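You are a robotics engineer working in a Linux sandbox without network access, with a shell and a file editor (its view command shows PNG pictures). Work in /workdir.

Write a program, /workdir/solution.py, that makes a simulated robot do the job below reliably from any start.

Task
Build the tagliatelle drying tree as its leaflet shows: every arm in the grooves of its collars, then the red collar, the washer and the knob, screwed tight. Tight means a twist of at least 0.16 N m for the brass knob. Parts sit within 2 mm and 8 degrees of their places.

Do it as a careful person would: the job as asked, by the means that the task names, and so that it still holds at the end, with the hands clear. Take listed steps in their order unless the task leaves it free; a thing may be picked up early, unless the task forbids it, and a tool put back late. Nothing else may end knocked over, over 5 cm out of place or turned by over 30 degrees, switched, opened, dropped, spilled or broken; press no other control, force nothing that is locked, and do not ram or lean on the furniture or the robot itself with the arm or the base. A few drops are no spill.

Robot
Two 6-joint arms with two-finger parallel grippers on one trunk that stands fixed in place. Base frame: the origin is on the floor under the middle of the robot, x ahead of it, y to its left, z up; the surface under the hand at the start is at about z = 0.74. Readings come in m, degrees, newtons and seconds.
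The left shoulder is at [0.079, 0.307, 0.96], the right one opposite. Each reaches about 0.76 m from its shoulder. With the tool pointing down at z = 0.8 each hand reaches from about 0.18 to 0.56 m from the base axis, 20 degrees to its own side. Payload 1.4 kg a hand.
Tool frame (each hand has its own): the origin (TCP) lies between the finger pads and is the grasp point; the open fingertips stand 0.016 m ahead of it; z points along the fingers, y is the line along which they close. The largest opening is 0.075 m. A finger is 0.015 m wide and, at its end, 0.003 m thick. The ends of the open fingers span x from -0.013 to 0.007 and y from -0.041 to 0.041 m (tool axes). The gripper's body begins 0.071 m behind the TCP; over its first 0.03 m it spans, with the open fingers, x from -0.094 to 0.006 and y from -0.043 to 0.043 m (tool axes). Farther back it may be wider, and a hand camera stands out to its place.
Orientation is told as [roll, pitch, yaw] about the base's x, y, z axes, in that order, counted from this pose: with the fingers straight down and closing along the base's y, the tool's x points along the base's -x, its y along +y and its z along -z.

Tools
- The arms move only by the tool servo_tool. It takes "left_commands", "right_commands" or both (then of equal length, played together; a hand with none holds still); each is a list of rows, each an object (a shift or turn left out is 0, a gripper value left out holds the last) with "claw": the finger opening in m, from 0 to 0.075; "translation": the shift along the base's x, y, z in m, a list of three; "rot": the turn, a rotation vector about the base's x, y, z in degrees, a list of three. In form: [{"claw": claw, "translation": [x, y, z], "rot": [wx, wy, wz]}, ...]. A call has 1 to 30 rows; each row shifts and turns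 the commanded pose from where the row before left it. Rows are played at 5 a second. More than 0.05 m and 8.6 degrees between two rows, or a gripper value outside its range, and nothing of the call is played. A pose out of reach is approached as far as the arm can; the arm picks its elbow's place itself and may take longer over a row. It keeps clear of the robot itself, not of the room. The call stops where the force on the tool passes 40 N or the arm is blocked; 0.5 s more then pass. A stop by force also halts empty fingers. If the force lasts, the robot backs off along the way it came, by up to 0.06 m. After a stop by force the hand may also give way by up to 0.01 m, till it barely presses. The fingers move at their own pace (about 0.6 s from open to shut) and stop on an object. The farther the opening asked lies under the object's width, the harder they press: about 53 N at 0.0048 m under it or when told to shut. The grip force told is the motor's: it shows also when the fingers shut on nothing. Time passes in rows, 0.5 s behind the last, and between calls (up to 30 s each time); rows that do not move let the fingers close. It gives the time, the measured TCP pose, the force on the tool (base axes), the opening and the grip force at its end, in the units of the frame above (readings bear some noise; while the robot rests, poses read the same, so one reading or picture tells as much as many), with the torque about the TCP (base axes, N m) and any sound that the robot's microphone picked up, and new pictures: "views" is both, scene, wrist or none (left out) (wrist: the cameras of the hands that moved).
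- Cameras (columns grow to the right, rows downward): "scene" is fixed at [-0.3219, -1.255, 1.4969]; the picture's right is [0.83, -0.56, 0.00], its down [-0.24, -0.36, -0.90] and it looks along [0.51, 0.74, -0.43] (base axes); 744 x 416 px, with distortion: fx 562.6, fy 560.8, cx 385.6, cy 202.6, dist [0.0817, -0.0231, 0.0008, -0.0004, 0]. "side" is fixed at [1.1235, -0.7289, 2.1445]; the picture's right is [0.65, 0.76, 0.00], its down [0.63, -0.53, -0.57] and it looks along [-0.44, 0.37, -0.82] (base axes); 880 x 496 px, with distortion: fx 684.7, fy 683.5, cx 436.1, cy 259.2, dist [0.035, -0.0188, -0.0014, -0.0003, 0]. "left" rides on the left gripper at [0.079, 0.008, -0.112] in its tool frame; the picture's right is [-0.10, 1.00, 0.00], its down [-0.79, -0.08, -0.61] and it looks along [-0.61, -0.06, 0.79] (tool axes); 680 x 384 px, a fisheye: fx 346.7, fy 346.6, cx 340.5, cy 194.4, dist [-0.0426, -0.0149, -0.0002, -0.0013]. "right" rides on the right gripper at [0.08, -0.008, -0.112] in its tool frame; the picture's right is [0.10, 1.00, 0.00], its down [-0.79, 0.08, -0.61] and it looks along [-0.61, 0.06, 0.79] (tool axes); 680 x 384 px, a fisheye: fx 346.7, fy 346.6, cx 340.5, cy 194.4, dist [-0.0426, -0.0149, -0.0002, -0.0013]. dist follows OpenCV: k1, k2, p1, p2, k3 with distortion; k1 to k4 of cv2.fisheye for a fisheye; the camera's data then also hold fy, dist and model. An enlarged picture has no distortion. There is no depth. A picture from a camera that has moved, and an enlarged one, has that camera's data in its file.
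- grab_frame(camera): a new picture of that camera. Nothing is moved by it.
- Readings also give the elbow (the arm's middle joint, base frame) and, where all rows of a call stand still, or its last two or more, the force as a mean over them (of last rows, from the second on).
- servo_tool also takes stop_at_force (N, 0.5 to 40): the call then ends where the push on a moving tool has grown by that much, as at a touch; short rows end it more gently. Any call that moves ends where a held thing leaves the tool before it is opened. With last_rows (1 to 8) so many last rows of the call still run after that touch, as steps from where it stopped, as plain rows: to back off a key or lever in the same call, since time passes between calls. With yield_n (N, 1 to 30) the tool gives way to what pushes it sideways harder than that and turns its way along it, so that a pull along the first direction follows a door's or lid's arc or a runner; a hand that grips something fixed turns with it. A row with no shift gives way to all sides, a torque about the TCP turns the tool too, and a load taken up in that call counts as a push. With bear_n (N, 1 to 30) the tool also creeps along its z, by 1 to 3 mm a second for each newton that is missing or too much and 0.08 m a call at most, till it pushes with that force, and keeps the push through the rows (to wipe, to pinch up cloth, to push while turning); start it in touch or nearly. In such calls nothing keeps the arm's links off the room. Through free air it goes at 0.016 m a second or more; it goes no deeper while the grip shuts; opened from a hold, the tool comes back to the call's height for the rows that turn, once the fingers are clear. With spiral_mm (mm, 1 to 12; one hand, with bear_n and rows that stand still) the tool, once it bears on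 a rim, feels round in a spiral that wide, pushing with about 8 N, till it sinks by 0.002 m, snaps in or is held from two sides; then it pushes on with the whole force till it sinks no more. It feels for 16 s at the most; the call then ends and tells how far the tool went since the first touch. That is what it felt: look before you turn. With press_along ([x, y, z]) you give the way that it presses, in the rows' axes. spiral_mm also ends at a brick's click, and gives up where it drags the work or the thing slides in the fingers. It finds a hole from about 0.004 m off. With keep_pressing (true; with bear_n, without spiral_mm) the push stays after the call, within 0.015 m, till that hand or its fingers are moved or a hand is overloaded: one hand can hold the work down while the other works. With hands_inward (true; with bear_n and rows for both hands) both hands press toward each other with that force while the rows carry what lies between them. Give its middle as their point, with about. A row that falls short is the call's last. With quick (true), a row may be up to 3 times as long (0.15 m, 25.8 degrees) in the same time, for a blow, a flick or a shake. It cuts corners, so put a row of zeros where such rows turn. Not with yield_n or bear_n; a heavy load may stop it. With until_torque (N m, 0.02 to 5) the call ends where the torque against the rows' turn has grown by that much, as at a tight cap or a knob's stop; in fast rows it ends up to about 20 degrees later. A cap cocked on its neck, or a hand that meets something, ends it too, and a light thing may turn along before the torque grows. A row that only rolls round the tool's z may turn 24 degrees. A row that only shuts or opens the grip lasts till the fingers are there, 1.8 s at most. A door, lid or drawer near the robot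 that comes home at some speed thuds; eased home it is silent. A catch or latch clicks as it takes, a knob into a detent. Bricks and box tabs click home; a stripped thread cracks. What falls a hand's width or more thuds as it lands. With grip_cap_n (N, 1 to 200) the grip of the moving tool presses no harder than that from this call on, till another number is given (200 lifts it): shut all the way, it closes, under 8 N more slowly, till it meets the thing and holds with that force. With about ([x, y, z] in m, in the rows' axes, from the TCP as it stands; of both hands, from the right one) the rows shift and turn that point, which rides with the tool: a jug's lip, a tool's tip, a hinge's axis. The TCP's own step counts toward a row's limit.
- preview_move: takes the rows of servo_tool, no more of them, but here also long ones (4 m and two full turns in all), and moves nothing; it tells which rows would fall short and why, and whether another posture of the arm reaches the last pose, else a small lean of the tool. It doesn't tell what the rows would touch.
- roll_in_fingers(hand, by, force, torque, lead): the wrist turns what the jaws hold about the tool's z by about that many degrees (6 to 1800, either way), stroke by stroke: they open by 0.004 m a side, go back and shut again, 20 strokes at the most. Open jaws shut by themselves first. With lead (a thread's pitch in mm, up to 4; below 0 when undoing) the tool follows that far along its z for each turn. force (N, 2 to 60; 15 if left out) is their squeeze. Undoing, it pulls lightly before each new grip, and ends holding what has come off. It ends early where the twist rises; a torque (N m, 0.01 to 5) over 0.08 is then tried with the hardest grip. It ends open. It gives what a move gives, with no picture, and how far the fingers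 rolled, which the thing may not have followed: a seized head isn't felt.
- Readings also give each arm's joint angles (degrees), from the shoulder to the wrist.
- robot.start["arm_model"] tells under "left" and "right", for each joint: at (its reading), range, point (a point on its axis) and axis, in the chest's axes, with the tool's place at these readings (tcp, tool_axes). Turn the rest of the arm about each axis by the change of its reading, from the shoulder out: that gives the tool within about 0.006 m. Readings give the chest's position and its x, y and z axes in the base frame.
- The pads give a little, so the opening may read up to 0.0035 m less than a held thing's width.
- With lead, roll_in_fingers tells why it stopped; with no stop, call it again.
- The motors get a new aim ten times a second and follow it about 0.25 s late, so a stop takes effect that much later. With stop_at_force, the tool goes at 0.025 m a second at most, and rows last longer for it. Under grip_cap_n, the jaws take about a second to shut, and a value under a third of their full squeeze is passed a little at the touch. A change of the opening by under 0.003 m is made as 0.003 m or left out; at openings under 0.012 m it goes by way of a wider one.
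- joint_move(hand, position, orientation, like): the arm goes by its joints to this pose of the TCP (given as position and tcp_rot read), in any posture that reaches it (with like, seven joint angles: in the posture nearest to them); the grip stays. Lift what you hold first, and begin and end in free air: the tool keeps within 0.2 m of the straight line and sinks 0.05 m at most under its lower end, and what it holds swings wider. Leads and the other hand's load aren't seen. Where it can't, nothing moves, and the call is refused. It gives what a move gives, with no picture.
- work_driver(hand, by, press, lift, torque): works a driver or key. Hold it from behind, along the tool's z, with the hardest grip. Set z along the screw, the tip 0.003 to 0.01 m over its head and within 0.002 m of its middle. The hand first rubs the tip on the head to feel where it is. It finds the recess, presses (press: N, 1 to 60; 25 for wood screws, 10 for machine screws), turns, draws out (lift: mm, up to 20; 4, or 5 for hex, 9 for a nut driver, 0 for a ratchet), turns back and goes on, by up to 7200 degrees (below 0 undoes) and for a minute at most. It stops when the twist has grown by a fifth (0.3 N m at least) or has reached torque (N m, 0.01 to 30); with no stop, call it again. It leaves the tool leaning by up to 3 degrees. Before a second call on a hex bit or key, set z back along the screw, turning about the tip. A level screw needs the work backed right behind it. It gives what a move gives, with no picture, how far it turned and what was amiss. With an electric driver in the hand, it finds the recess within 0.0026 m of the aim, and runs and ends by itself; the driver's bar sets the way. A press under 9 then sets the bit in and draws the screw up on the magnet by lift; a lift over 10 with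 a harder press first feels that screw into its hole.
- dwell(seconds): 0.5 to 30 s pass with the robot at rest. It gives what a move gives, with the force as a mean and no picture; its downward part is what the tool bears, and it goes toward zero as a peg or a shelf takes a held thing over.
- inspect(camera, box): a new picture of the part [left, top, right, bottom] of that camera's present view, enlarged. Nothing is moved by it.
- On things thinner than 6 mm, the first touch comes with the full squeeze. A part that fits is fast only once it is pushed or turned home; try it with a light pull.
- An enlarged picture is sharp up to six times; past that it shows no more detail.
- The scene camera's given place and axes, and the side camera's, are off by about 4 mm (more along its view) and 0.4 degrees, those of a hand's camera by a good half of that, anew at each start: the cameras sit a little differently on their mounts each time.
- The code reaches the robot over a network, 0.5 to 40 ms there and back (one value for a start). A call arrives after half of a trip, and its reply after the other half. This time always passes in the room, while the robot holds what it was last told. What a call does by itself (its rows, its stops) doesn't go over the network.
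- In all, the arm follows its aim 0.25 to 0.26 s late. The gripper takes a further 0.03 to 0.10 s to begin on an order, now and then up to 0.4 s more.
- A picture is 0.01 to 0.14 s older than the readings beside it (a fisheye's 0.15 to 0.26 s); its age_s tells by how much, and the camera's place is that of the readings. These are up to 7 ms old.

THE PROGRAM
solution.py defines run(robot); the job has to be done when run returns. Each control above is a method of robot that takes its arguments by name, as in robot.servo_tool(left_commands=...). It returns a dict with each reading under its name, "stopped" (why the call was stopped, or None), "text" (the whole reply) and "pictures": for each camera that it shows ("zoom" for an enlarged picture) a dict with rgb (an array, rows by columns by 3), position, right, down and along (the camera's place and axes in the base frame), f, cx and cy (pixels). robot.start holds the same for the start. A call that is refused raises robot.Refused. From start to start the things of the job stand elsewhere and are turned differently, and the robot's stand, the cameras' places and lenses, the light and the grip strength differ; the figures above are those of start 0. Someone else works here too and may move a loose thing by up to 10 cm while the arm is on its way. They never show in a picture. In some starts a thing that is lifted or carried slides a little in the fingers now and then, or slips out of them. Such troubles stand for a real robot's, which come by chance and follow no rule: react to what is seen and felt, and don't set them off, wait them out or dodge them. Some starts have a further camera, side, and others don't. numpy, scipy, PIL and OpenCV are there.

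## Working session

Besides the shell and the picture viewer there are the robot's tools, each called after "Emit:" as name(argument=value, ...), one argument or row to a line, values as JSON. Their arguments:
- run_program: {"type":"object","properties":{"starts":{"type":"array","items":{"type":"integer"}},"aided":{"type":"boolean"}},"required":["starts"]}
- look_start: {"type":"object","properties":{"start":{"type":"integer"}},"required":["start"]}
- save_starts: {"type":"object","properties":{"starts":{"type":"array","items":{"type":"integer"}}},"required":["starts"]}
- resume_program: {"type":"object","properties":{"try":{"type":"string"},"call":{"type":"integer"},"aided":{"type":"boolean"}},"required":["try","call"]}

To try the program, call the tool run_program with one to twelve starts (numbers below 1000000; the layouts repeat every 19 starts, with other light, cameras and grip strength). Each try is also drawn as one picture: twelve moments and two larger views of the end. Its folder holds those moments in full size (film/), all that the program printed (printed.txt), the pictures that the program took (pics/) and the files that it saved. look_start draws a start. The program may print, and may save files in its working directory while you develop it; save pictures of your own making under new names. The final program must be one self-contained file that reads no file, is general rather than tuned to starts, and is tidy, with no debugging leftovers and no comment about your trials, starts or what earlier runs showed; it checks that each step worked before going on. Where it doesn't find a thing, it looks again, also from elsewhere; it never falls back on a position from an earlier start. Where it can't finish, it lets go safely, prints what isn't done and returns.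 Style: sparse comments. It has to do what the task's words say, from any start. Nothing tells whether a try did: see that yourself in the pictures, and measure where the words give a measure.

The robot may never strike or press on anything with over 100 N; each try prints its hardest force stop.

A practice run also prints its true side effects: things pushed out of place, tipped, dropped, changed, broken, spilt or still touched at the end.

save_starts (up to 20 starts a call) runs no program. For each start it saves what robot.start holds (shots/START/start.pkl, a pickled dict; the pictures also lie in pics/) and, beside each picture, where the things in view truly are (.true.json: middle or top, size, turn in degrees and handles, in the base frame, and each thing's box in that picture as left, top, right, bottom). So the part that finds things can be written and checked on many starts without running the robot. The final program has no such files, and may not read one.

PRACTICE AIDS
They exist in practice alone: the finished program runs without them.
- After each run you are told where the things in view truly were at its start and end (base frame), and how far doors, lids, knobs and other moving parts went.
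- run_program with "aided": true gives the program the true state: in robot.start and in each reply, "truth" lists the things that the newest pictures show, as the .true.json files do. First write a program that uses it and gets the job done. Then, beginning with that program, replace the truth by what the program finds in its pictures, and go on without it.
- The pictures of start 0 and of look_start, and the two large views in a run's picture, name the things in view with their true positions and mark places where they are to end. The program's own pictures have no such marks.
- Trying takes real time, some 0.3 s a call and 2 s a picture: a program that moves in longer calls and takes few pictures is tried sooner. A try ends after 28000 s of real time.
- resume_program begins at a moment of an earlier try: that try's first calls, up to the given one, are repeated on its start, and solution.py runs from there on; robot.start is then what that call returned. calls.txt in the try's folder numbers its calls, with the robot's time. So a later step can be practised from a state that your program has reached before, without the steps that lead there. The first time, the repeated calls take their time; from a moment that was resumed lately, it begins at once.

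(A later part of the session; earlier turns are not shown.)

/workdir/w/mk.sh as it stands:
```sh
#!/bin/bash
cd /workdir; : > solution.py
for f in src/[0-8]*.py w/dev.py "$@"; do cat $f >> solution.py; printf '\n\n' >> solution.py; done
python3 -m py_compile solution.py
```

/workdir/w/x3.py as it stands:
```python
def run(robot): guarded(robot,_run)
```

View /workdir/w/r1.png

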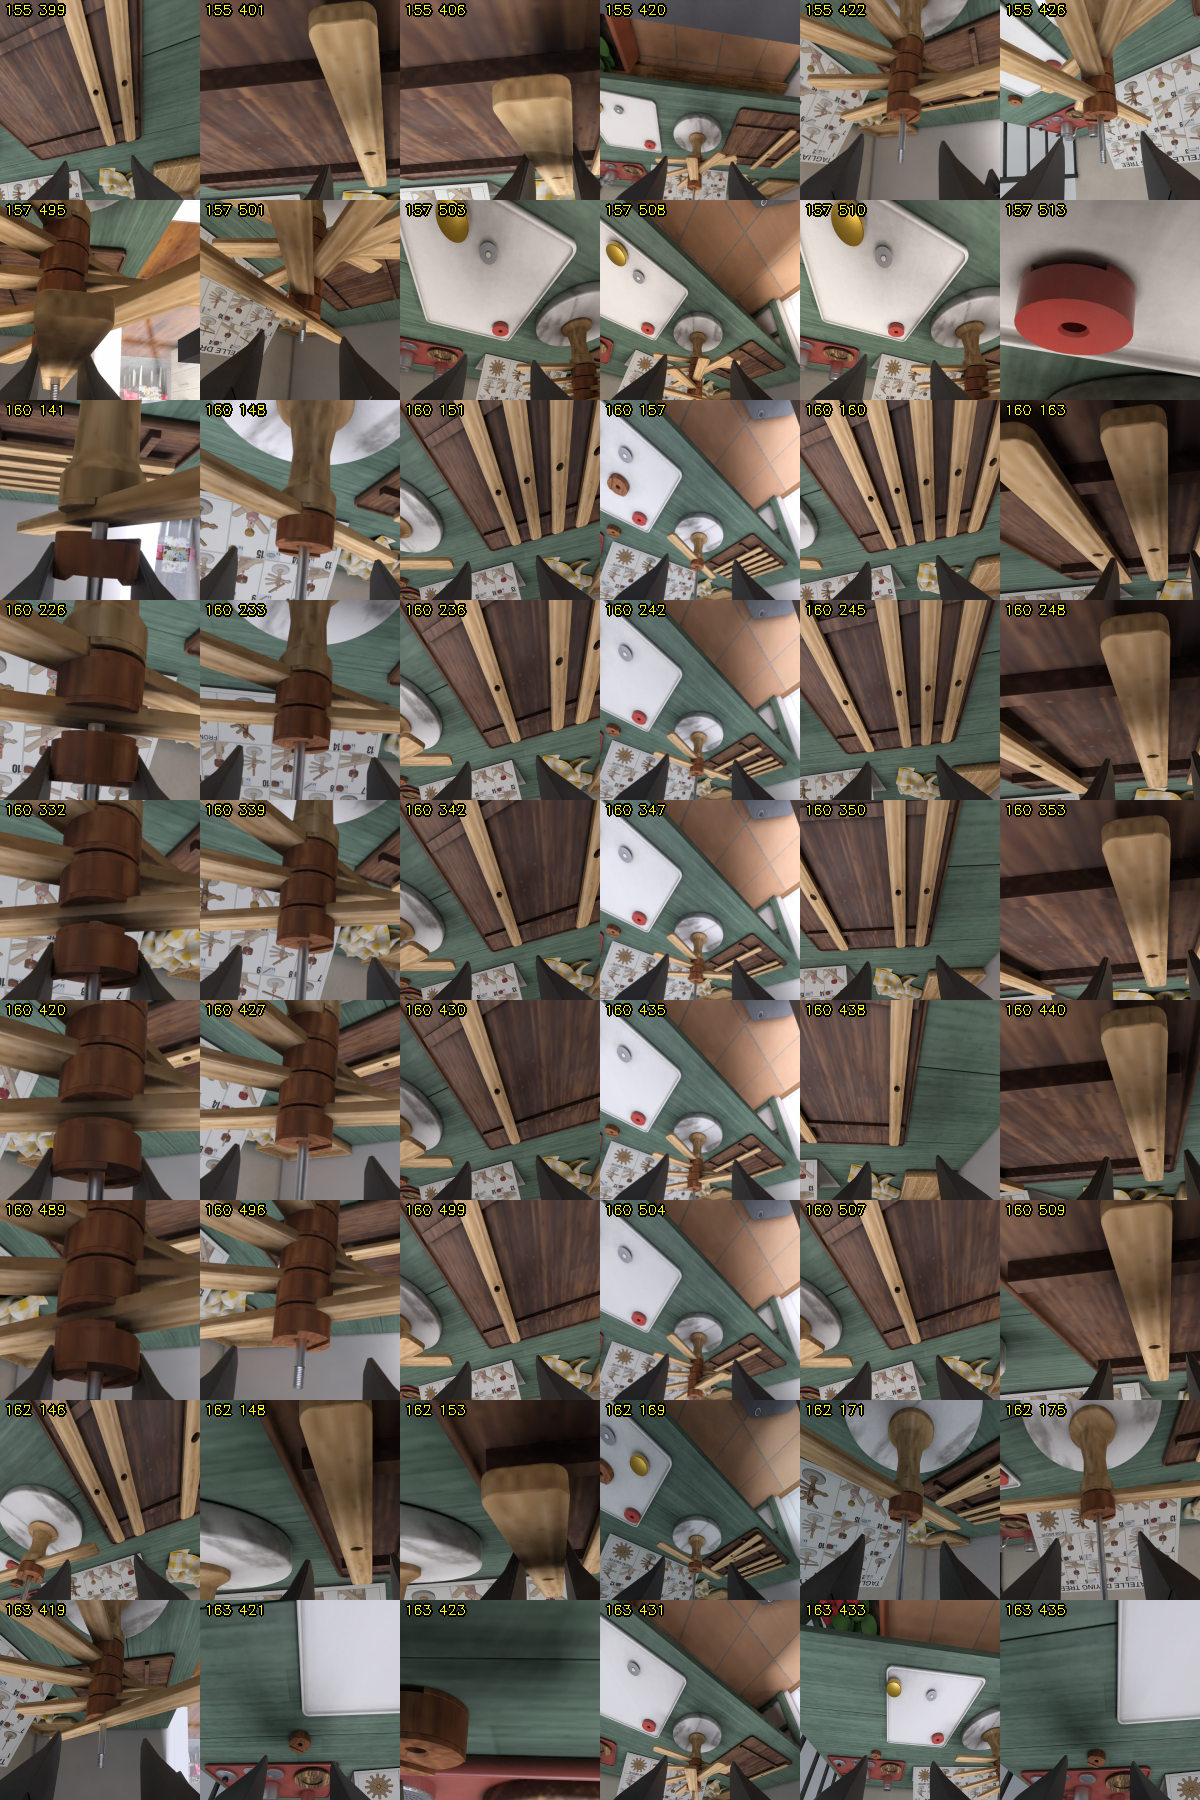

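View /workdir/w/r2.png

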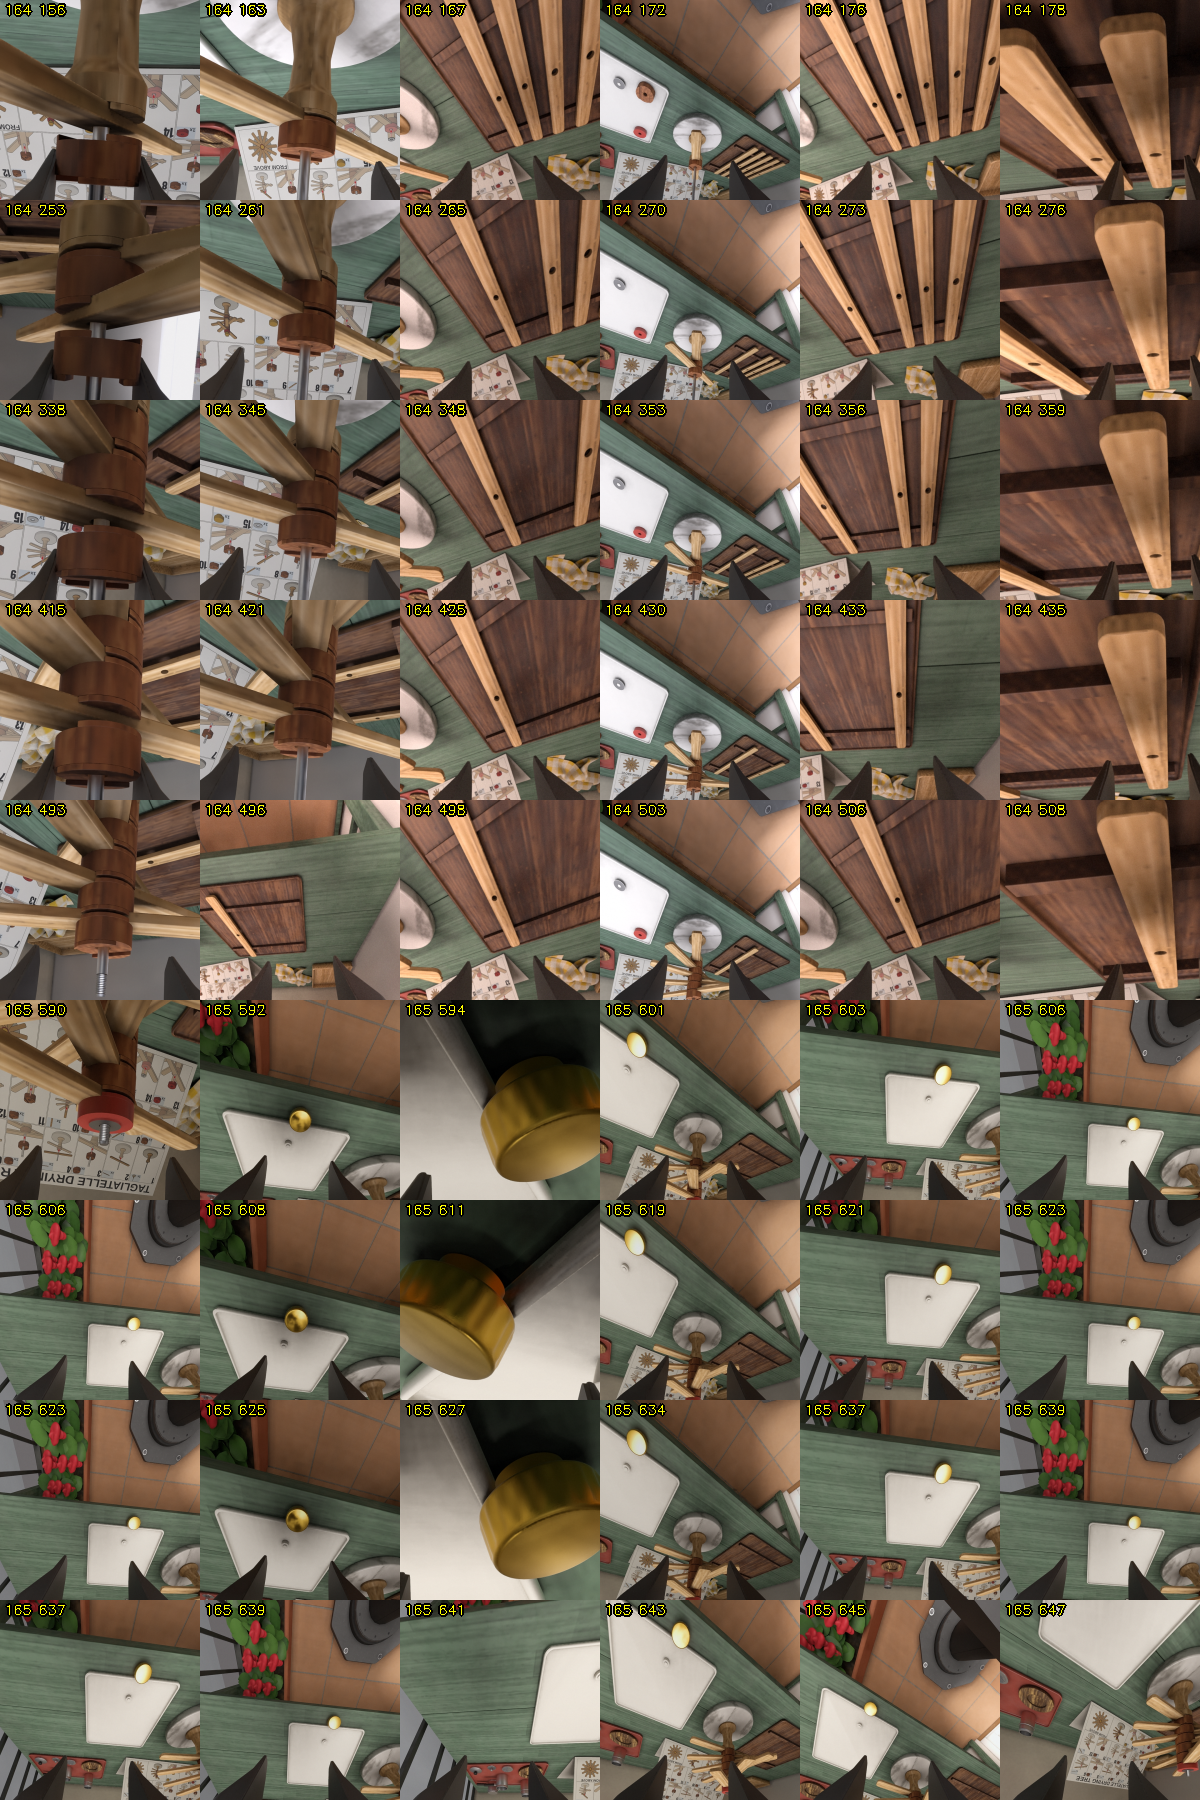

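View /workdir/runs/049_start164/film.png

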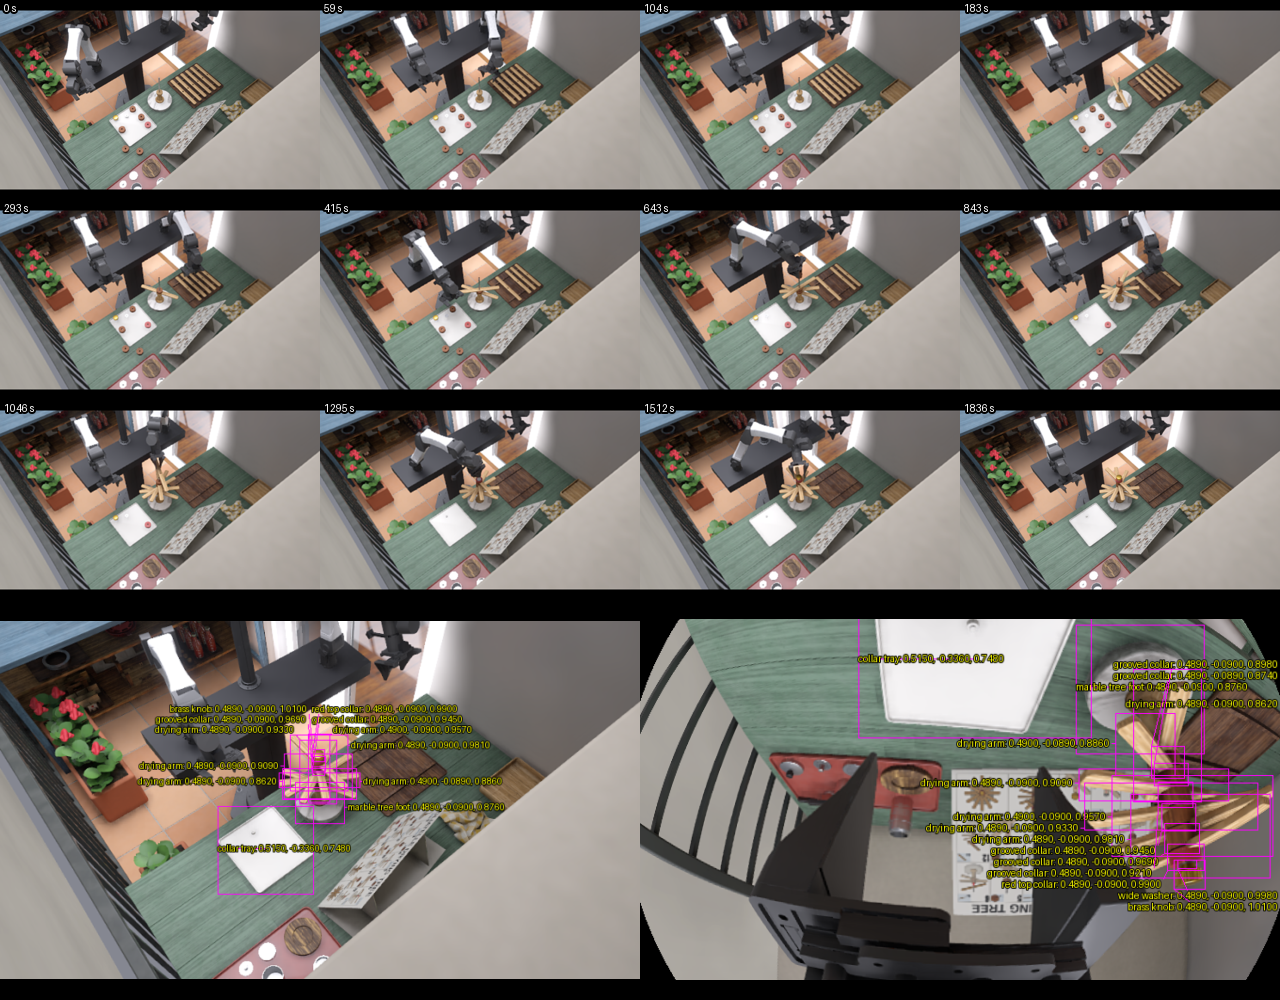

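```bash
cd /workdir; cat src/45_spot.py; sed -n '/^def search/,$p' src/20_view.py; cat w/dev.py | head -80; w/mk.sh w/x3.py
```

```text
class Thing:
    def __init__(self, kind, T, merit):
        self.kind, self.T, self.merit = kind, T, merit

    @property
    def place(self):
        return self.T[:3, 3]

    def hides(self, points, eye):
        back = inverse(self.T)
        return self.kind.shape.hides(apply(back, points), apply(back, eye), 0) & (self.kind is not TRAY)

    def covers(self, place, margin=0.0):
        local = apply(inverse(upright(apply(self.T, self.kind.middle), yaw_of(self.T))), place)
        return all(np.abs(local[:2]) < np.array([self.kind.long, self.kind.width]) / 2 + margin)


def fit_fallen(view, kind, place, level, seen, others=()):
    """The fit seen, or a clearly better one of a part that shows at a place and lies any way up at a level."""
    ray = (place - view.eye) / (view.eye - place)[2]

    def resting(axes):
        T = pose(place, axes) @ pose(-kind.middle)
        return shifted(T, ray * (kind.lowest(T) - level))

    def refit(method, model, T, cov):
        L = lever(-T[:3, :3] @ kind.middle)
        return method(view, model, T, L @ (cov + along(ray, 3 * MM)) @ L.T, others)

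    fits = []
    for tilt in {COLLAR: (20, 55, 90), RED: (20, 55, 90, 180), WASHER: (20, 50), KNOB: (52, 90, 180)}.get(kind, ()):
        guesses = [resting(turn(flat(way) * tilt * DEG)) for way in np.arange(0, 360, 30) * DEG]
        rough = sorted((refit(fit, kind.shape, T, spread(4, 8, 12, 1)) for T in guesses), key=lambda f: -f.evidence)
        fits += [refit(fit_part, kind, f.T, spread(1.5, 5, 5)) for f in rough[:2]]
    best = max(fits, key=lambda f: f.evidence, default=seen)
    say(f'  lying {kind.name} {seen.support:.2f} {best.support:.2f} ev {seen.evidence:.0f} {best.evidence:.0f} tilt {tilt_of(seen.T) / DEG:.0f} {tilt_of(best.T) / DEG:.0f}', apply(best.T, kind.middle) * 1e3, best.T[:3, 2])  # dev
    return best if best.evidence > 1.15 * seen.evidence else seen


class Layout:
    """A wide picture laid flat on the table, in which the loose things are looked for."""

    def __init__(self, view, others):
        self.view, self.others, self.step = view, others, 2.5 * MM
        colours = np.dstack(view.colours())
        table = colours[(colours[..., 1] < -0.06) & (colours[..., 0] > -1)]
        self.tints = colours - (np.median(table, 0) if len(table) > 3000 else np.float32([-0.4, -0.16, 0.14]))
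        self.grid = table_grid(self.step) + UP * 15 * MM
        coarse = self.grid[::4, ::4]
        known = view.clear(coarse.reshape(-1, 3), others).reshape(coarse.shape[:2]).astype(np.uint8)
        self.known = cv2.resize(cv2.erode(known, np.ones((2, 2))), self.grid.shape[1::-1]) > 0

    def match(self, kind):
        tint = self.view.sample(self.tints, self.view.pixels(self.grid))
        return ramp(np.min([length(tint - np.clip(tint, *np.transpose(box))) for box in kind.tints], 0), 0.06, 0)

    def patches(self, kind):
        """How well a patch of the kind's colour and outline stands out at each place, and at which turn."""
        match, round_part = self.match(kind), kind.long == kind.width
        within, outside = np.where(self.known, match, np.float32(0.45)), match * self.known
        span = int((np.hypot(kind.long, kind.width) / 2 + 0.02) / self.step)
        cells = np.moveaxis(np.mgrid[-span:span + 1, -span:span + 1], 0, -1) * self.step
        corner = kind.width / 2 if round_part else 6 * MM
        yaws, scores = np.arange(0, 1 if round_part else 180, 4) * DEG, []
        mean = lambda image, mask: cv2.filter2D(image, -1, np.float32(mask / mask.sum()),
                                                borderType=cv2.BORDER_CONSTANT)
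        for yaw in yaws:
            beyond = np.abs(cells @ turn(UP * yaw)[:2, :2]) - [kind.long / 2 - corner, kind.width / 2 - corner]
            depth = length(np.maximum(beyond, 0)) - corner
            rim = (depth > 7 * MM) & (depth < 15 * MM)
            scores.append(mean(within, depth < -2 * MM) * (1 - mean(outside, rim)))
        return np.max(scores, 0) * self.known, yaws[np.argmax(scores, 0)]

    def rings(self, kind):
        """The same for a flat ring that may be as white as the tray; it is told by its edges."""
        step = self.step / 2
        light = self.view.sample(self.tints[..., 0], self.view.pixels(table_grid(step) + UP * 15 * MM))
        dx, dy = np.gradient(cv2.GaussianBlur(light, (0, 0), 0.7))
        span = int(kind.width / step)
        x, y = np.mgrid[-span:span + 1, -span:span + 1] * step
        band = np.exp(-0.5 * ((np.hypot(x, y) - kind.width / 2) / MM) ** 2)
        band = band / band.sum() / (x * x + y * y + 1e-12)
        steep = dx * dx + dy * dy + 0.02 ** 2
        score = sum(cv2.filter2D(image / steep, -1, (band * kernel).astype(np.float32))
                    for image, kernel in ((dx * dx - dy * dy, x * x - y * y), (2 * dx * dy, 2 * x * y)))
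        score = cv2.dilate(score, np.ones((2, 2)))[::2, ::2] * cv2.blur(self.match(kind), (7, 7)) * self.known
        return 1.5 * score * (score > 0.45), np.zeros_like(score)

    def find(self, kind, floor, dropped):
        """The things of a kind that the picture shows; floor gives the height of what lies under a place."""
        view, found = self.view, []
        view.gain = kind.gain
        score, yaws = self.rings(kind) if kind is WASHER else self.patches(kind)
        tops = np.argwhere((score >= cv2.dilate(score, np.ones((13, 13)))) & (score > 0.5))
        for cell in sorted(map(tuple, tops), key=lambda cell: -score[cell])[:2 * STEPS.count(kind) + 1]:
            place = self.grid[cell]
            if any(thing.covers(place, 8 * MM) for thing in found):
                continue
            ray = (place - view.eye) / (view.eye - place)[2]
            levels = floor(place) * (kind is not TRAY) + np.array({ARM: [0, 17], WASHER: [0, 9]}.get(kind, [0])) * MM
            guess = upright(place - UP * kind.height / 2, yaws[cell])
            guess = shifted(guess, ray * (guess[2, 3] - TABLE - levels.mean()))
            cov = spread(4, 5 if kind is KNOB else 0.7, 2.5, 1) + along(ray, 3 * MM + np.ptp(levels) / 2)
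            seen = fit_widely(view, kind.shape, guess, cov, self.others, good=0.6, tries=3)
            if kind is TRAY:
                crosswise, wider = seen.T @ upright([0, 0, 0], np.pi / 2), cov + spread(8, 0, 0, 0)
                seen = best_fit(seen, fit_widely(view, kind.shape, crosswise, wider, self.others, tries=3))
            if kind in (COLLAR, RED) and seen.support > 0.45:
                seen = fit_part(view, kind, seen.T, spread(1.5, 0.7, 3), self.others)
            if dropped and score[cell] > max(0.8 * score.max(), 0.6):
                seen = fit_fallen(view, kind, place, TABLE + levels[0], seen, self.others)
            if seen.support > 0.55:
                drop = min(kind.lowest(seen.T) - TABLE - levels, key=lambda drop: abs(drop + 2 * MM))
                T = shifted(seen.T, ray * drop * (abs(drop) < 10 * MM))
                found.append(Thing(kind, T, seen.support * min(score[cell], 0.9)))
        return found
def search(view, shape, T, cov, others):
    """The pose within the spread cov whose contour lies best on edges."""
    at, normal, J = view.contour(shape, T, others, 250)
    if len(at) < 15:
        return T
    root = np.linalg.cholesky(cov)
    J = J @ root
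    wide = np.percentile(length(J), 80)
    reach = int(np.clip(3 * wide, 6, 110))
    strength = view.edge_strength(at, normal, reach)
    strength = (strength ** 2 / (strength ** 2 + 0.15 ** 2)).astype(np.float32)
    rng = np.random.default_rng(0)
    tries = rng.normal(size=(4000, 6)) * 1.2
    stiff = J.T @ J / len(J)
    for blur in np.geomspace(np.clip(wide / 6, 1.5, 8), 1.2, 5):
        field = cv2.dilate(strength, np.ones((1, 2 * int(blur) + 1), np.uint8))
        field = cv2.GaussianBlur(field, (int(blur) * 4 + 1, 1), blur * 0.7)
        k = np.clip(np.rint(tries @ J.T).astype(int) + reach, 0, 2 * reach)
        score = field[np.arange(len(J)), k].mean(1) - 0.004 * (tries ** 2).sum(1)
        best = tries[np.argsort(-score)[:40]]
        jitter = np.linalg.cholesky(np.linalg.inv(stiff / (0.6 * blur) ** 2 + 6 * np.eye(6)))
        tries = np.vstack([best, np.repeat(best, 30, 0) + rng.normal(size=(1200, 6)) @ jitter.T])
    return nudged(T, root @ best[0])


def fit(view, shape, guess, cov, others=(), start=None):
    """Locates a shape near a guessed pose."""
    T = search(view, shape, guess, cov, others) if start is None else start
    prior = np.linalg.inv(cov)
    for reach, widths in ((10, (4, 3, 2)), (6, (2, 1.5, 1.2)), (5, (1.2, 1, 1))):
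        at, normal, J = view.contour(shape, T, others)
        if len(at) < 20:
            return Fit(guess, np.zeros((6, 6)))
        offsets, weights = edge_peaks(view.edge_strength(at, normal, reach))
        step, away = np.zeros(6), gap(T, guess)
        for width in np.repeat(widths, 2):
            miss = offsets - (J @ step)[:, None]
            like = weights * np.exp(-0.5 * (miss / width) ** 2)
            share = like / (like.sum(1, keepdims=True) + 0.25) * 0.3 / width ** 2
            info = (J * share.sum(1)[:, None]).T @ J
            step += np.linalg.solve(info + prior, J.T @ (share * miss).sum(1) - prior @ (away + step))
        T = nudged(T, step)
    span = len(at) * np.median(length(np.diff(at, axis=0)))
    return Fit(T, info, (weights * np.exp(-0.5 * (miss / 1.5) ** 2)).max(1).mean(), span)


def fit_widely(view, shape, guess, cov, others=(), good=0.7, tries=10):
    """Like fit, from several beginnings until one is good."""
    best = fit(view, shape, guess, cov, others)
    draws = np.random.default_rng(1).multivariate_normal(np.zeros(6), cov, tries)
    for step in draws:
        if best.support > good:
            break
        T = fit(view, shape, nudged(guess, step), cov / 2, others).T
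        other = fit(view, shape, guess, cov, others, search(view, shape, T, cov / 9, others))
        best = best_fit(best, other)
    return best


def fit_any_yaw(view, shape, guess, cov, others=(), step=2.5 * DEG):
    """Like fit, for a part whose turn about its axis is unknown."""
    T = fit(view, shape, guess, cov, others).T
    turns = [T @ upright([0, 0, 0], a) for a in np.arange(0, np.pi, step)]
    scores = []
    for S in turns:
        at, normal, _ = view.contour(shape, S, others, 500)
        strength = view.edge_strength(at, normal, 3).max(1) if len(at) else np.zeros(1)
        scores.append((strength ** 2 / (strength ** 2 + 0.1 ** 2)).mean())
    scores = np.array(scores)
    peaks = np.flatnonzero((scores >= np.roll(scores, 1)) & (scores >= np.roll(scores, -1)))
    fits = [fit(view, shape, pose(guess[:3, 3], guess[:3, :3] @ T[:3, :3].T @ turns[k][:3, :3]), cov, others, turns[k])
            for k in peaks[np.argsort(-scores[peaks])[:3]]]
    return best_fit(*fits)


def notch_turn(view, T, others):
    """The turn about its axis that puts a collar's notches where its lower rim differs from its side in colour."""
    angles = np.arange(0, 360, 1.5) * DEG
    outward = np.c_[np.cos(angles), np.sin(angles), 0 * angles]
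    rim, side = (apply(T, outward * COLLAR_RADIUS + UP * z * MM) for z in (1.5, 5))
    facing = (outward @ T[:3, :3].T * unit(view.eye - rim))[:, :2].sum(1)
    weight = np.clip(facing - 0.15, 0, 0.4) * view.clear(rim, others, 0) * view.clear(side, others, 0)
    tones = np.log(view.sample(view.tones, view.pixels(np.array([rim, side])))[..., :3])
    contrast = length((tones[0] - tones[1]) @ CONTRAST)
    notched = np.abs(np.sin(angles - angles[:120, None])) < GROOVE_WIDTH / 2 / COLLAR_RADIUS
    return angles[np.argmax(notched @ (weight * (contrast ** 2 / (contrast ** 2 + 0.3 ** 2) - 0.5)))]


def fit_part(view, kind, guess, cov, others=()):
    """Locates a part near a guessed pose, however it is turned about its axis."""
    seen = fit_widely(view, kind.shape, guess, cov, others, good=0.65, tries=4)
    if kind is RED and not fallen(seen.T):
        seen.T = seen.T @ upright([0, 0, 0], notch_turn(view, seen.T, others))
        seen = fit(view, kind.shape, seen.T, spread(0.5, 0.5, 0.3), others, seen.T)
    elif kind in (ARM, COLLAR, RED):
        start = guess if kind is ARM else seen.T
        turned = fit_any_yaw(view, kind.shape, start, cov, others, (0.7 if kind is ARM else 2.5) * DEG)
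        seen = turned if turned.support > seen.support + 0.015 else seen
    return seen
import pickle,time,os,traceback
np.set_printoptions(precision=2,suppress=True,linewidth=200)
class Spy:
    def __init__(s,robot): s.r=robot;s.start=robot.start;s.Refused=robot.Refused;s.n=0;s.last=robot.start;s.truth=robot.start.get('truth');s.log=[]
    def __getattr__(s,name):
        f=getattr(s.r,name)
        def g(**k):
            r=f(**k);s.n+=1
            if 'left_position' in r: s.last=r
            if r.get('truth'): s.truth=r['truth']
            s.log.append((s.n,name,k,{a:b for a,b in r.items() if a not in('pictures',)}))
            if r.get('stopped'): say('  [stop',r['stopped'],']')
            for line in r['text'].split('\n'):
                if 'sound' in line or 'hear' in line or 'micro' in line: say('  [',line,']')
            return r
        return g
def draw(view,items,crop=None,size=680,others=()):
    im=view.rgb[:,:,::-1].copy(); pts=[]
    for shape,T in items: pts.append(view.contour(shape,T,others,500)[0])
    for p,col in zip(pts,[(255,255,0),(0,255,255),(255,0,255),(0,255,0)]*9):
        for x in p: cv2.circle(im,(int(x[0]*16),int(x[1]*16)),11,col,-1,cv2.LINE_AA,4)
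    return im
SPY=[None];TREE=[]
def snap(name,view,items,others=()):
    os.makedirs('dbg',exist_ok=True);cv2.imwrite(f'dbg/{SPY[0].n:04d}_{name}.jpg',draw(view,items,others=others))
    os.makedirs('views',exist_ok=True);pickle.dump(dict(jpg=cv2.imencode('.jpg',view.rgb,[cv2.IMWRITE_JPEG_QUALITY,97,cv2.IMWRITE_JPEG_SAMPLING_FACTOR,cv2.IMWRITE_JPEG_SAMPLING_FACTOR_444])[1],focal=view.focal,centre=view.centre,camera=view.camera,tool=view.blockers[0][1],opening=view.opening,poses=[T for _,T in items],truth=SPY[0].truth,tree=TREE and dict(TREE[-1].__dict__)),open(f'views/{SPY[0].n:04d}_{name}.pkl','wb'))
def say(*a):
    with open('log.txt','a') as f: print(SPY[0].n,f"{SPY[0].last['time_s']:.0f}s",*a,file=f)
def mmdeg(g): return np.r_[g[:3]*1e3,np.degrees(g[3:])].round(2)
def truth(name=None):
    return [(t['name'].split()[0],t['centre'],t['foot_top_z'][0],t['yaw'],t['tilt']) for t in SPY[0].truth or [] if name is None or name in t['name']]
def checkpoint(job,name):
    def strip(h):
        x={k:v for k,v in h.__dict__.items() if k not in('chain','lens','robot','other')};x['chain']=h.chain.__dict__;x['lens']={k:v for k,v in h.lens.items() if k!='rgb'}
        x['load']=h.load and (h.load[0].name,h.load[1]);return x
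    d=dict(job.__dict__);d['left'],d['right']=strip(job.left),strip(job.right);d['tree']=job.tree.__dict__;del d['hands']
    d['things']=[(t.kind.name,t.T,t.merit) for t in job.things]
    d['dropped']=[k.name for k in job.dropped]
    pickle.dump((SPY[0].n,d),open(f'cp_{SPY[0].n}.pkl','wb'));say('checkpoint',name)
def restore(robot,path):
    n,d=pickle.load(open(path,'rb'));SPY[0].n=n;K={k.name:k for k in STEPS+[TRAY,PEG]}
    job=Job.__new__(Job);job.__dict__.update(d)
    for s in('left','right'):
        h=Hand.__new__(Hand);h.__dict__.update(d[s]);h.chain=Chain.__new__(Chain);h.chain.__dict__.update(d[s]['chain']);h.robot=robot
        h.load=h.load and (K[h.load[0]],h.load[1]);setattr(job,s,h)
    job.hands=job.left,job.right;job.left.other,job.right.other=job.right,job.left
    job.tree=Tree.__new__(Tree);job.tree.__dict__.update(d['tree']);TREE.append(job.tree)
    job.things=[Thing(K[k],T,m) for k,T,m in d['things']]
    job.dropped={K[k] for k in d.get('dropped',[])}
    return job
def true_top(tree):
    t=[t for t in truth() if t[2]>.8 and t[0]!='marble'];f=truth('marble')
    if not t or not f: return ''
    t=max(t,key=lambda t:t[2]);return f"| TRUE {t[0]} above {(t[2]-tree.seat[2])*1e3:.0f} off ideal {wrap((t[3]-15*(t[0]=='grooved')-f[0][3]-30*(tree.level//2))*DEG)/DEG:.0f} tilt {t[4]}"
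def knob_truth():
    t=[t for t in SPY[0].truth or [] if 'knob' in t['name']];f=truth('marble');r=truth('red')
    return (t and (t[0]['foot_top_z'][0],t[0]['yaw']),f and (f[0][1][:2],f[0][3]),r and r[0][3])
_run=run
def guarded(robot,f):
    robot=SPY[0]=Spy(robot)
    try: f(robot)
    except Exception: say(traceback.format_exc());print(traceback.format_exc()[-600:])
    finally: pickle.dump([(n,a,k,{x:y for x,y in r.items() if x!='text' or r.get('stopped')}) for n,a,k,r in robot.log],open('log.pkl','wb'))
```

Emit:
run_program(
  starts=[146,165],
  aided=true,
)

```text
start 146: the program ran to its end; ended at 1676 s after 825 calls; force stops 0; side effects: none; picture: runs/050_start146/film.png
truly, at the start (base frame, m): marble tree foot middle [0.55, -0.03, 0.876], turned -87.0 degrees; drying arm middle [0.537, 0.369, 0.761], turned 2.0 degrees; drying arm middle [0.538, 0.321, 0.761], turned 2.0 degrees; drying arm middle [0.539, 0.273, 0.761], turned 2.0 degrees; drying arm middle [0.541, 0.225, 0.761], turned 2.0 degrees; drying arm middle [0.542, 0.177, 0.761], turned 2.0 degrees; drying arm middle [0.544, 0.129, 0.761], turned 2.0 degrees; grooved collar middle [0.692, -0.384, 0.751], turned 103.0 degrees; grooved collar middle [0.704, -0.286, 0.751], turned -16.0 degrees; grooved collar middle [0.423, -0.202, 0.756], turned -35.0 degrees; grooved collar middle [0.5, -0.223, 0.756], turned -58.0 degrees; grooved collar middle [0.504, -0.327, 0.756], turned -113.0 degrees; red top collar middle [0.609, -0.205, 0.752], turned 40.0 degrees; wide washer middle [0.443, -0.285, 0.755], turned -90.0 degrees; brass knob middle [0.383, -0.272, 0.753], turned -23.0 degrees; drying arm tray middle [0.54, 0.249, 0.748], turned -88.0 degrees
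truly, at the end (base frame, m): marble tree foot middle [0.515, -0.047, 0.876], turned -86.0 degrees; drying arm middle [0.515, -0.047, 0.981], turned 62.0 degrees; drying arm middle [0.515, -0.047, 0.957], turned 32.0 degrees; drying arm middle [0.515, -0.047, 0.933], turned 4.0 degrees; drying arm middle [0.516, -0.047, 0.886], turned -56.0 degrees; drying arm middle [0.515, -0.047, 0.909], turned -27.0 degrees; drying arm middle [0.515, -0.047, 0.862], turned -86.0 degrees; grooved collar middle [0.515, -0.047, 0.969], turned 47.0 degrees; grooved collar middle [0.515, -0.047, 0.898], turned -42.0 degrees; grooved collar middle [0.515, -0.047, 0.874], turned -70.0 degrees; grooved collar middle [0.515, -0.047, 0.921], turned -11.0 degrees; grooved collar middle [0.515, -0.047, 0.945], turned -162.0 degrees; red top collar middle [0.515, -0.047, 0.99], turned 62.0 degrees; wide washer middle [0.515, -0.047, 0.998], turned -70.0 degrees; brass knob middle [0.515, -0.047, 1.01], turned -6.0 degrees; collar tray middle [0.517, -0.285, 0.748], turned -90.0 degrees
The tree is built; its knob took a twist of 0.36 N m.

start 165: the program ran to its end; ended at 1717 s after 884 calls; force stops 0; side effects: none; picture: runs/050_start165/film.png
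truly, at the start (base frame, m): marble tree foot middle [0.55, -0.03, 0.876], turned -87.0 degrees; drying arm middle [0.537, 0.369, 0.761], turned 2.0 degrees; drying arm middle [0.538, 0.321, 0.761], turned 2.0 degrees; drying arm middle [0.539, 0.273, 0.761], turned 2.0 degrees; drying arm middle [0.541, 0.225, 0.761], turned 2.0 degrees; drying arm middle [0.542, 0.177, 0.761], turned 2.0 degrees; drying arm middle [0.544, 0.129, 0.761], turned 2.0 degrees; grooved collar middle [0.692, -0.384, 0.751], turned 103.0 degrees; grooved collar middle [0.704, -0.286, 0.751], turned -16.0 degrees; grooved collar middle [0.423, -0.202, 0.756], turned -35.0 degrees; grooved collar middle [0.5, -0.223, 0.756], turned -58.0 degrees; grooved collar middle [0.504, -0.327, 0.756], turned -113.0 degrees; red top collar middle [0.609, -0.205, 0.752], turned 40.0 degrees; wide washer middle [0.443, -0.285, 0.755], turned -90.0 degrees; brass knob middle [0.383, -0.272, 0.753], turned -23.0 degrees; drying arm tray middle [0.54, 0.249, 0.748], turned -88.0 degrees
truly, at the end (base frame, m): marble tree foot middle [0.515, -0.049, 0.876], turned -88.0 degrees; drying arm middle [0.515, -0.049, 0.981], turned 60.0 degrees; drying arm middle [0.515, -0.049, 0.957], turned 30.0 degrees; drying arm middle [0.516, -0.049, 0.909], turned -28.0 degrees; drying arm middle [0.515, -0.049, 0.933], turned 1.0 degrees; drying arm middle [0.516, -0.049, 0.886], turned -58.0 degrees; drying arm middle [0.515, -0.049, 0.862], turned -87.0 degrees; grooved collar middle [0.515, -0.049, 0.969], turned -135.0 degrees; grooved collar middle [0.515, -0.049, 0.945], turned 16.0 degrees; grooved collar middle [0.515, -0.049, 0.898], turned -43.0 degrees; grooved collar middle [0.515, -0.048, 0.874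], turned -73.0 degrees; grooved collar middle [0.515, -0.049, 0.921], turned -13.0 degrees; red top collar middle [0.515, -0.049, 0.99], turned 59.0 degrees; wide washer middle [0.515, -0.049, 0.998], turned -73.0 degrees; brass knob middle [0.515, -0.049, 1.01], turned 28.0 degrees; collar tray middle [0.515, -0.285, 0.748], turned -90.0 degrees
The tree is built; its knob took a twist of 0.46 N m.
```

```bash
cd /workdir; cp w/final_2.py solution.py; for s in 146 165; do echo == $s; awk '/checkpoint add_part13/{f=1} f{print} /knob started/{if(f)exit}' runs/050_start$s/log.txt | grep -v "  rod " | cut -c1-200 | head -50; done; for d in runs/04[57]_*; do awk '/checkpoint add_part13/{f=1} f&&/close/{print FILENAME,$0} /knob started/{if(f)exit}' $d/log.txt | cut -c1-140; done
```

```text
== 146
531 1149s checkpoint add_part13
533 1157s survey t0.61 k0.72
533 1157s grasp [ 0.61 69.7  35.21 56.    4.79]
535 1163s close 0.84 [  4.27  -0.48   0.17   5.03 -21.25   3.85]
535 1163s grasp [ 3.24 90.18 36.55 44.    3.08]
537 1176s close 0.84 [ 0.18 -0.15 -0.01  0.13 -0.32 -0.09]
539 1180s gripped 0.0334 [ 0.49 -0.44 -1.4  -0.28  0.53 -0.24]
541 1181s load 0.89 [ 1.4  -0.16 -0.22  0.18  0.08 -0.61] tilt 15.8 open 0.0334
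546 1199s load 0.88 [ 0.63  0.04 -0.3   0.21  0.02 -0.03] tilt 0.2 open 0.0334
547 1199s side 0.85 depth 0.58 rise 0.31 hole [-3.91  4.49  5.81]
549 1204s load 0.89 [-0.21 -0.01  0.09 -0.17  0.32 -0.03] tilt 0.9 open 0.0334
550 1204s side 0.86 depth 0.26 rise 0.19 hole [-2.72  1.04  8.74]
552 1208s load 0.89 [-0.13  0.01  0.01  0.04  0.1   0.03] tilt 1.0 open 0.0334
553 1208s side 0.85 depth 0.55 rise 0.28 hole [-2.79  2.85 15.34]
555 1213s load 0.90 [ 0.01 -0.04 -0.03 -0.02  0.07 -0.27] tilt 0.6 open 0.0334
556 1213s side 0.84 depth 0.50 rise 0.18 hole [-4.5   2.97 11.68]
558 1217s load 0.90 [-0.12  0.05  0.1   0.01 -0.01 -0.09] tilt 1.1 open 0.0334
559 1217s side 0.85 depth 0.21 rise 0.25 hole [-3.16  1.93 14.45]
563 1232s glide [ 1.01  0.18  2.82  0.04 -0.81  0.83] [-7.4 -8.8 -8.2]
564 1232s load 0.92 [ 0.2  -0.08 -0.36 -0.09  0.39  0.03] tilt 0.4 open 0.0334
564 1232s knob started [-0.33 -0.48 -5.11] [('brass', [0.516, -0.047, 1.018], 1.007, -133.0, 0)]
== 165
514 1092s checkpoint add_part13
516 1100s survey t0.57 k0.72
516 1100s grasp [ 0.52 59.88 36.73 56.    5.42]
518 1105s close 0.80 [  3.16  -0.84   1.21   3.9  -19.65  -1.15]
518 1105s grasp [ 0.52 59.26 48.24 56.    4.87]
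520 1110s close 0.83 [-0.89 -0.04  0.62 -0.46  0.49  0.41]
522 1114s gripped 0.0336 [-0.73  0.27 -1.48 -0.05  0.29 -0.12]
524 1116s load 0.89 [ 0.78  0.08 -0.01 -0.12  0.12  0.53] tilt 14.7 open 0.0336
529 1136s load 0.88 [ 0.54 -0.02 -0.21  0.26 -0.28  0.25] tilt 0.3 open 0.0336
530 1136s side 0.86 depth 1.09 rise 1.06 hole [-2.41  5.58  5.74]
532 1141s load 0.90 [-0.28  0.01  0.12  0.03  0.1   0.07] tilt 0.7 open 0.0336
533 1141s side 0.86 depth 1.34 rise 0.31 hole [-2.71  2.51  7.84]
535 1145s load 0.88 [ 0.11 -0.03 -0.04 -0.02 -0.08 -0.04] tilt 0.2 open 0.0336
536 1145s side 0.87 depth 0.49 rise 0.44 hole [-3.58  3.58  4.95]
538 1150s load 0.89 [-0.09  0.    0.   -0.13  0.16  0.  ] tilt 1.6 open 0.0336
539 1150s side 0.85 depth 1.15 rise 0.30 hole [-1.01  0.07 11.42]
541 1154s load 0.88 [ 0.17 -0.02 -0.08  0.03 -0.07  0.25] tilt 1.1 open 0.0336
542 1154s side 0.86 depth 1.34 rise 0.33 hole [-1.85  1.44  9.58]
546 1169s glide [ 1.25 -0.15  2.69 -0.02 -0.19  0.94] [-1.8 -2.5 -1.2]
547 1169s load 0.85 [ 0.4   0.1  -0.07  0.24 -0.39  0.32] tilt 0.7 open 0.0336
547 1169s knob started [-0.31 -0.33 -5.47] [('brass', [0.515, -0.049, 1.018], 1.007, -111.0, 0)]
runs/045_start107/log.txt 503 1121s close 0.70 [-1.52  0.24  0.48  0.23  3.01 -0.22]
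runs/045_start110/log.txt 569 1183s close 0.73 [-1.55  0.13  0.32 -1.12  4.57 -1.78]
runs/045_start111/log.txt 496 1099s close 0.85 [-1.67 -1.   -0.52 -0.06  3.4  -1.51]
runs/045_start112/log.txt 529 1140s close 0.82 [-2.    0.38  0.62  0.47  3.06  0.93]
runs/045_start113/log.txt 543 1196s close 0.72 [-1.01 -0.35  0.34  0.26  2.48  0.39]
runs/045_start114/log.txt 510 1159s close 0.82 [-0.19  1.72  0.62  1.88  2.78  0.28]
runs/045_start115/log.txt 533 1141s close 0.82 [-2.57  0.91  1.19  0.58  4.29  0.96]
runs/045_start116/log.txt 548 1192s close 0.85 [  3.14  -1.73   1.05   0.32 -20.76  -0.44]
runs/045_start116/log.txt 550 1196s close 0.86 [-0.34  1.33 -0.17  0.26  0.1  -0.89]
runs/045_start117/log.txt 564 1232s close 0.84 [-1.25 -0.1  -0.99  1.28  3.92 -0.86]
runs/045_start117/log.txt 598 1320s close 0.69 [-1.33  0.66  0.1   2.64  2.27  0.16]
runs/045_start117/log.txt 614 1367s close 0.82 [-0.46  0.5  -1.24  1.33  3.95 -2.65]
runs/045_start118/log.txt 513 1093s close 0.74 [-1.13  0.81 -0.13 -0.45  2.47  0.26]
runs/045_start118/log.txt 541 1165s close 0.84 [-1.21  0.81  0.19  0.78  0.23  0.47]
runs/045_start118/log.txt 555 1212s close 0.84 [-0.01  0.14 -1.1  -0.27  1.43 -1.71]
runs/045_start119/log.txt 506 1096s close 0.84 [ 0.77  0.26 -2.16  0.09  3.01 -1.85]
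runs/045_start126/log.txt 517 1166s close 0.74 [-1.76  0.41 -0.17  1.4   5.17  1.79]
runs/047_start130/log.txt 533 1179s close 0.85 [-1.35  0.42 -1.29  0.03  3.67 -0.33]
runs/047_start131/log.txt 542 1168s close 0.83 [-1.18 -0.35  0.31  0.52  2.78  2.72]
runs/047_start132/log.txt 542 1257s close 0.72 [-0.68  0.15  0.33  0.75  3.07  0.89]
runs/047_start133/log.txt 611 1349s close 0.84 [-2.32  2.22  1.72  1.6   3.63  3.17]
runs/047_start134/log.txt 498 1127s close 0.82 [-1.82  0.31  0.36  1.12  3.67 -0.07]
runs/047_start135/log.txt 518 1218s close 0.82 [  2.68   2.62   1.14   0.85 -17.68  -0.18]
runs/047_start135/log.txt 520 1227s close 0.82 [ 2.55  2.81  0.93 -0.11 -0.09  1.42]
runs/047_start136/log.txt 583 1307s close 0.82 [-1.29  0.59 -1.1   1.43  3.52 -0.68]
runs/047_start137/log.txt 531 1154s close 0.71 [-2.27  0.49  0.97 -0.32  3.2  -0.2 ]
runs/047_start138/log.txt 529 1202s close 0.85 [ 0.99  0.14 -2.36 -0.75  3.46  0.34]
runs/047_start139/log.txt 499 1129s close 0.83 [-1.96 -0.96 -0.71  0.52  3.69 -1.44]
runs/047_start140/log.txt 510 1216s close 0.83 [-0.27  0.88 -0.26  0.1   4.37  1.81]
runs/047_start141/log.txt 491 1111s close 0.84 [-2.17  0.08  0.2   0.12  3.38  0.84]
```

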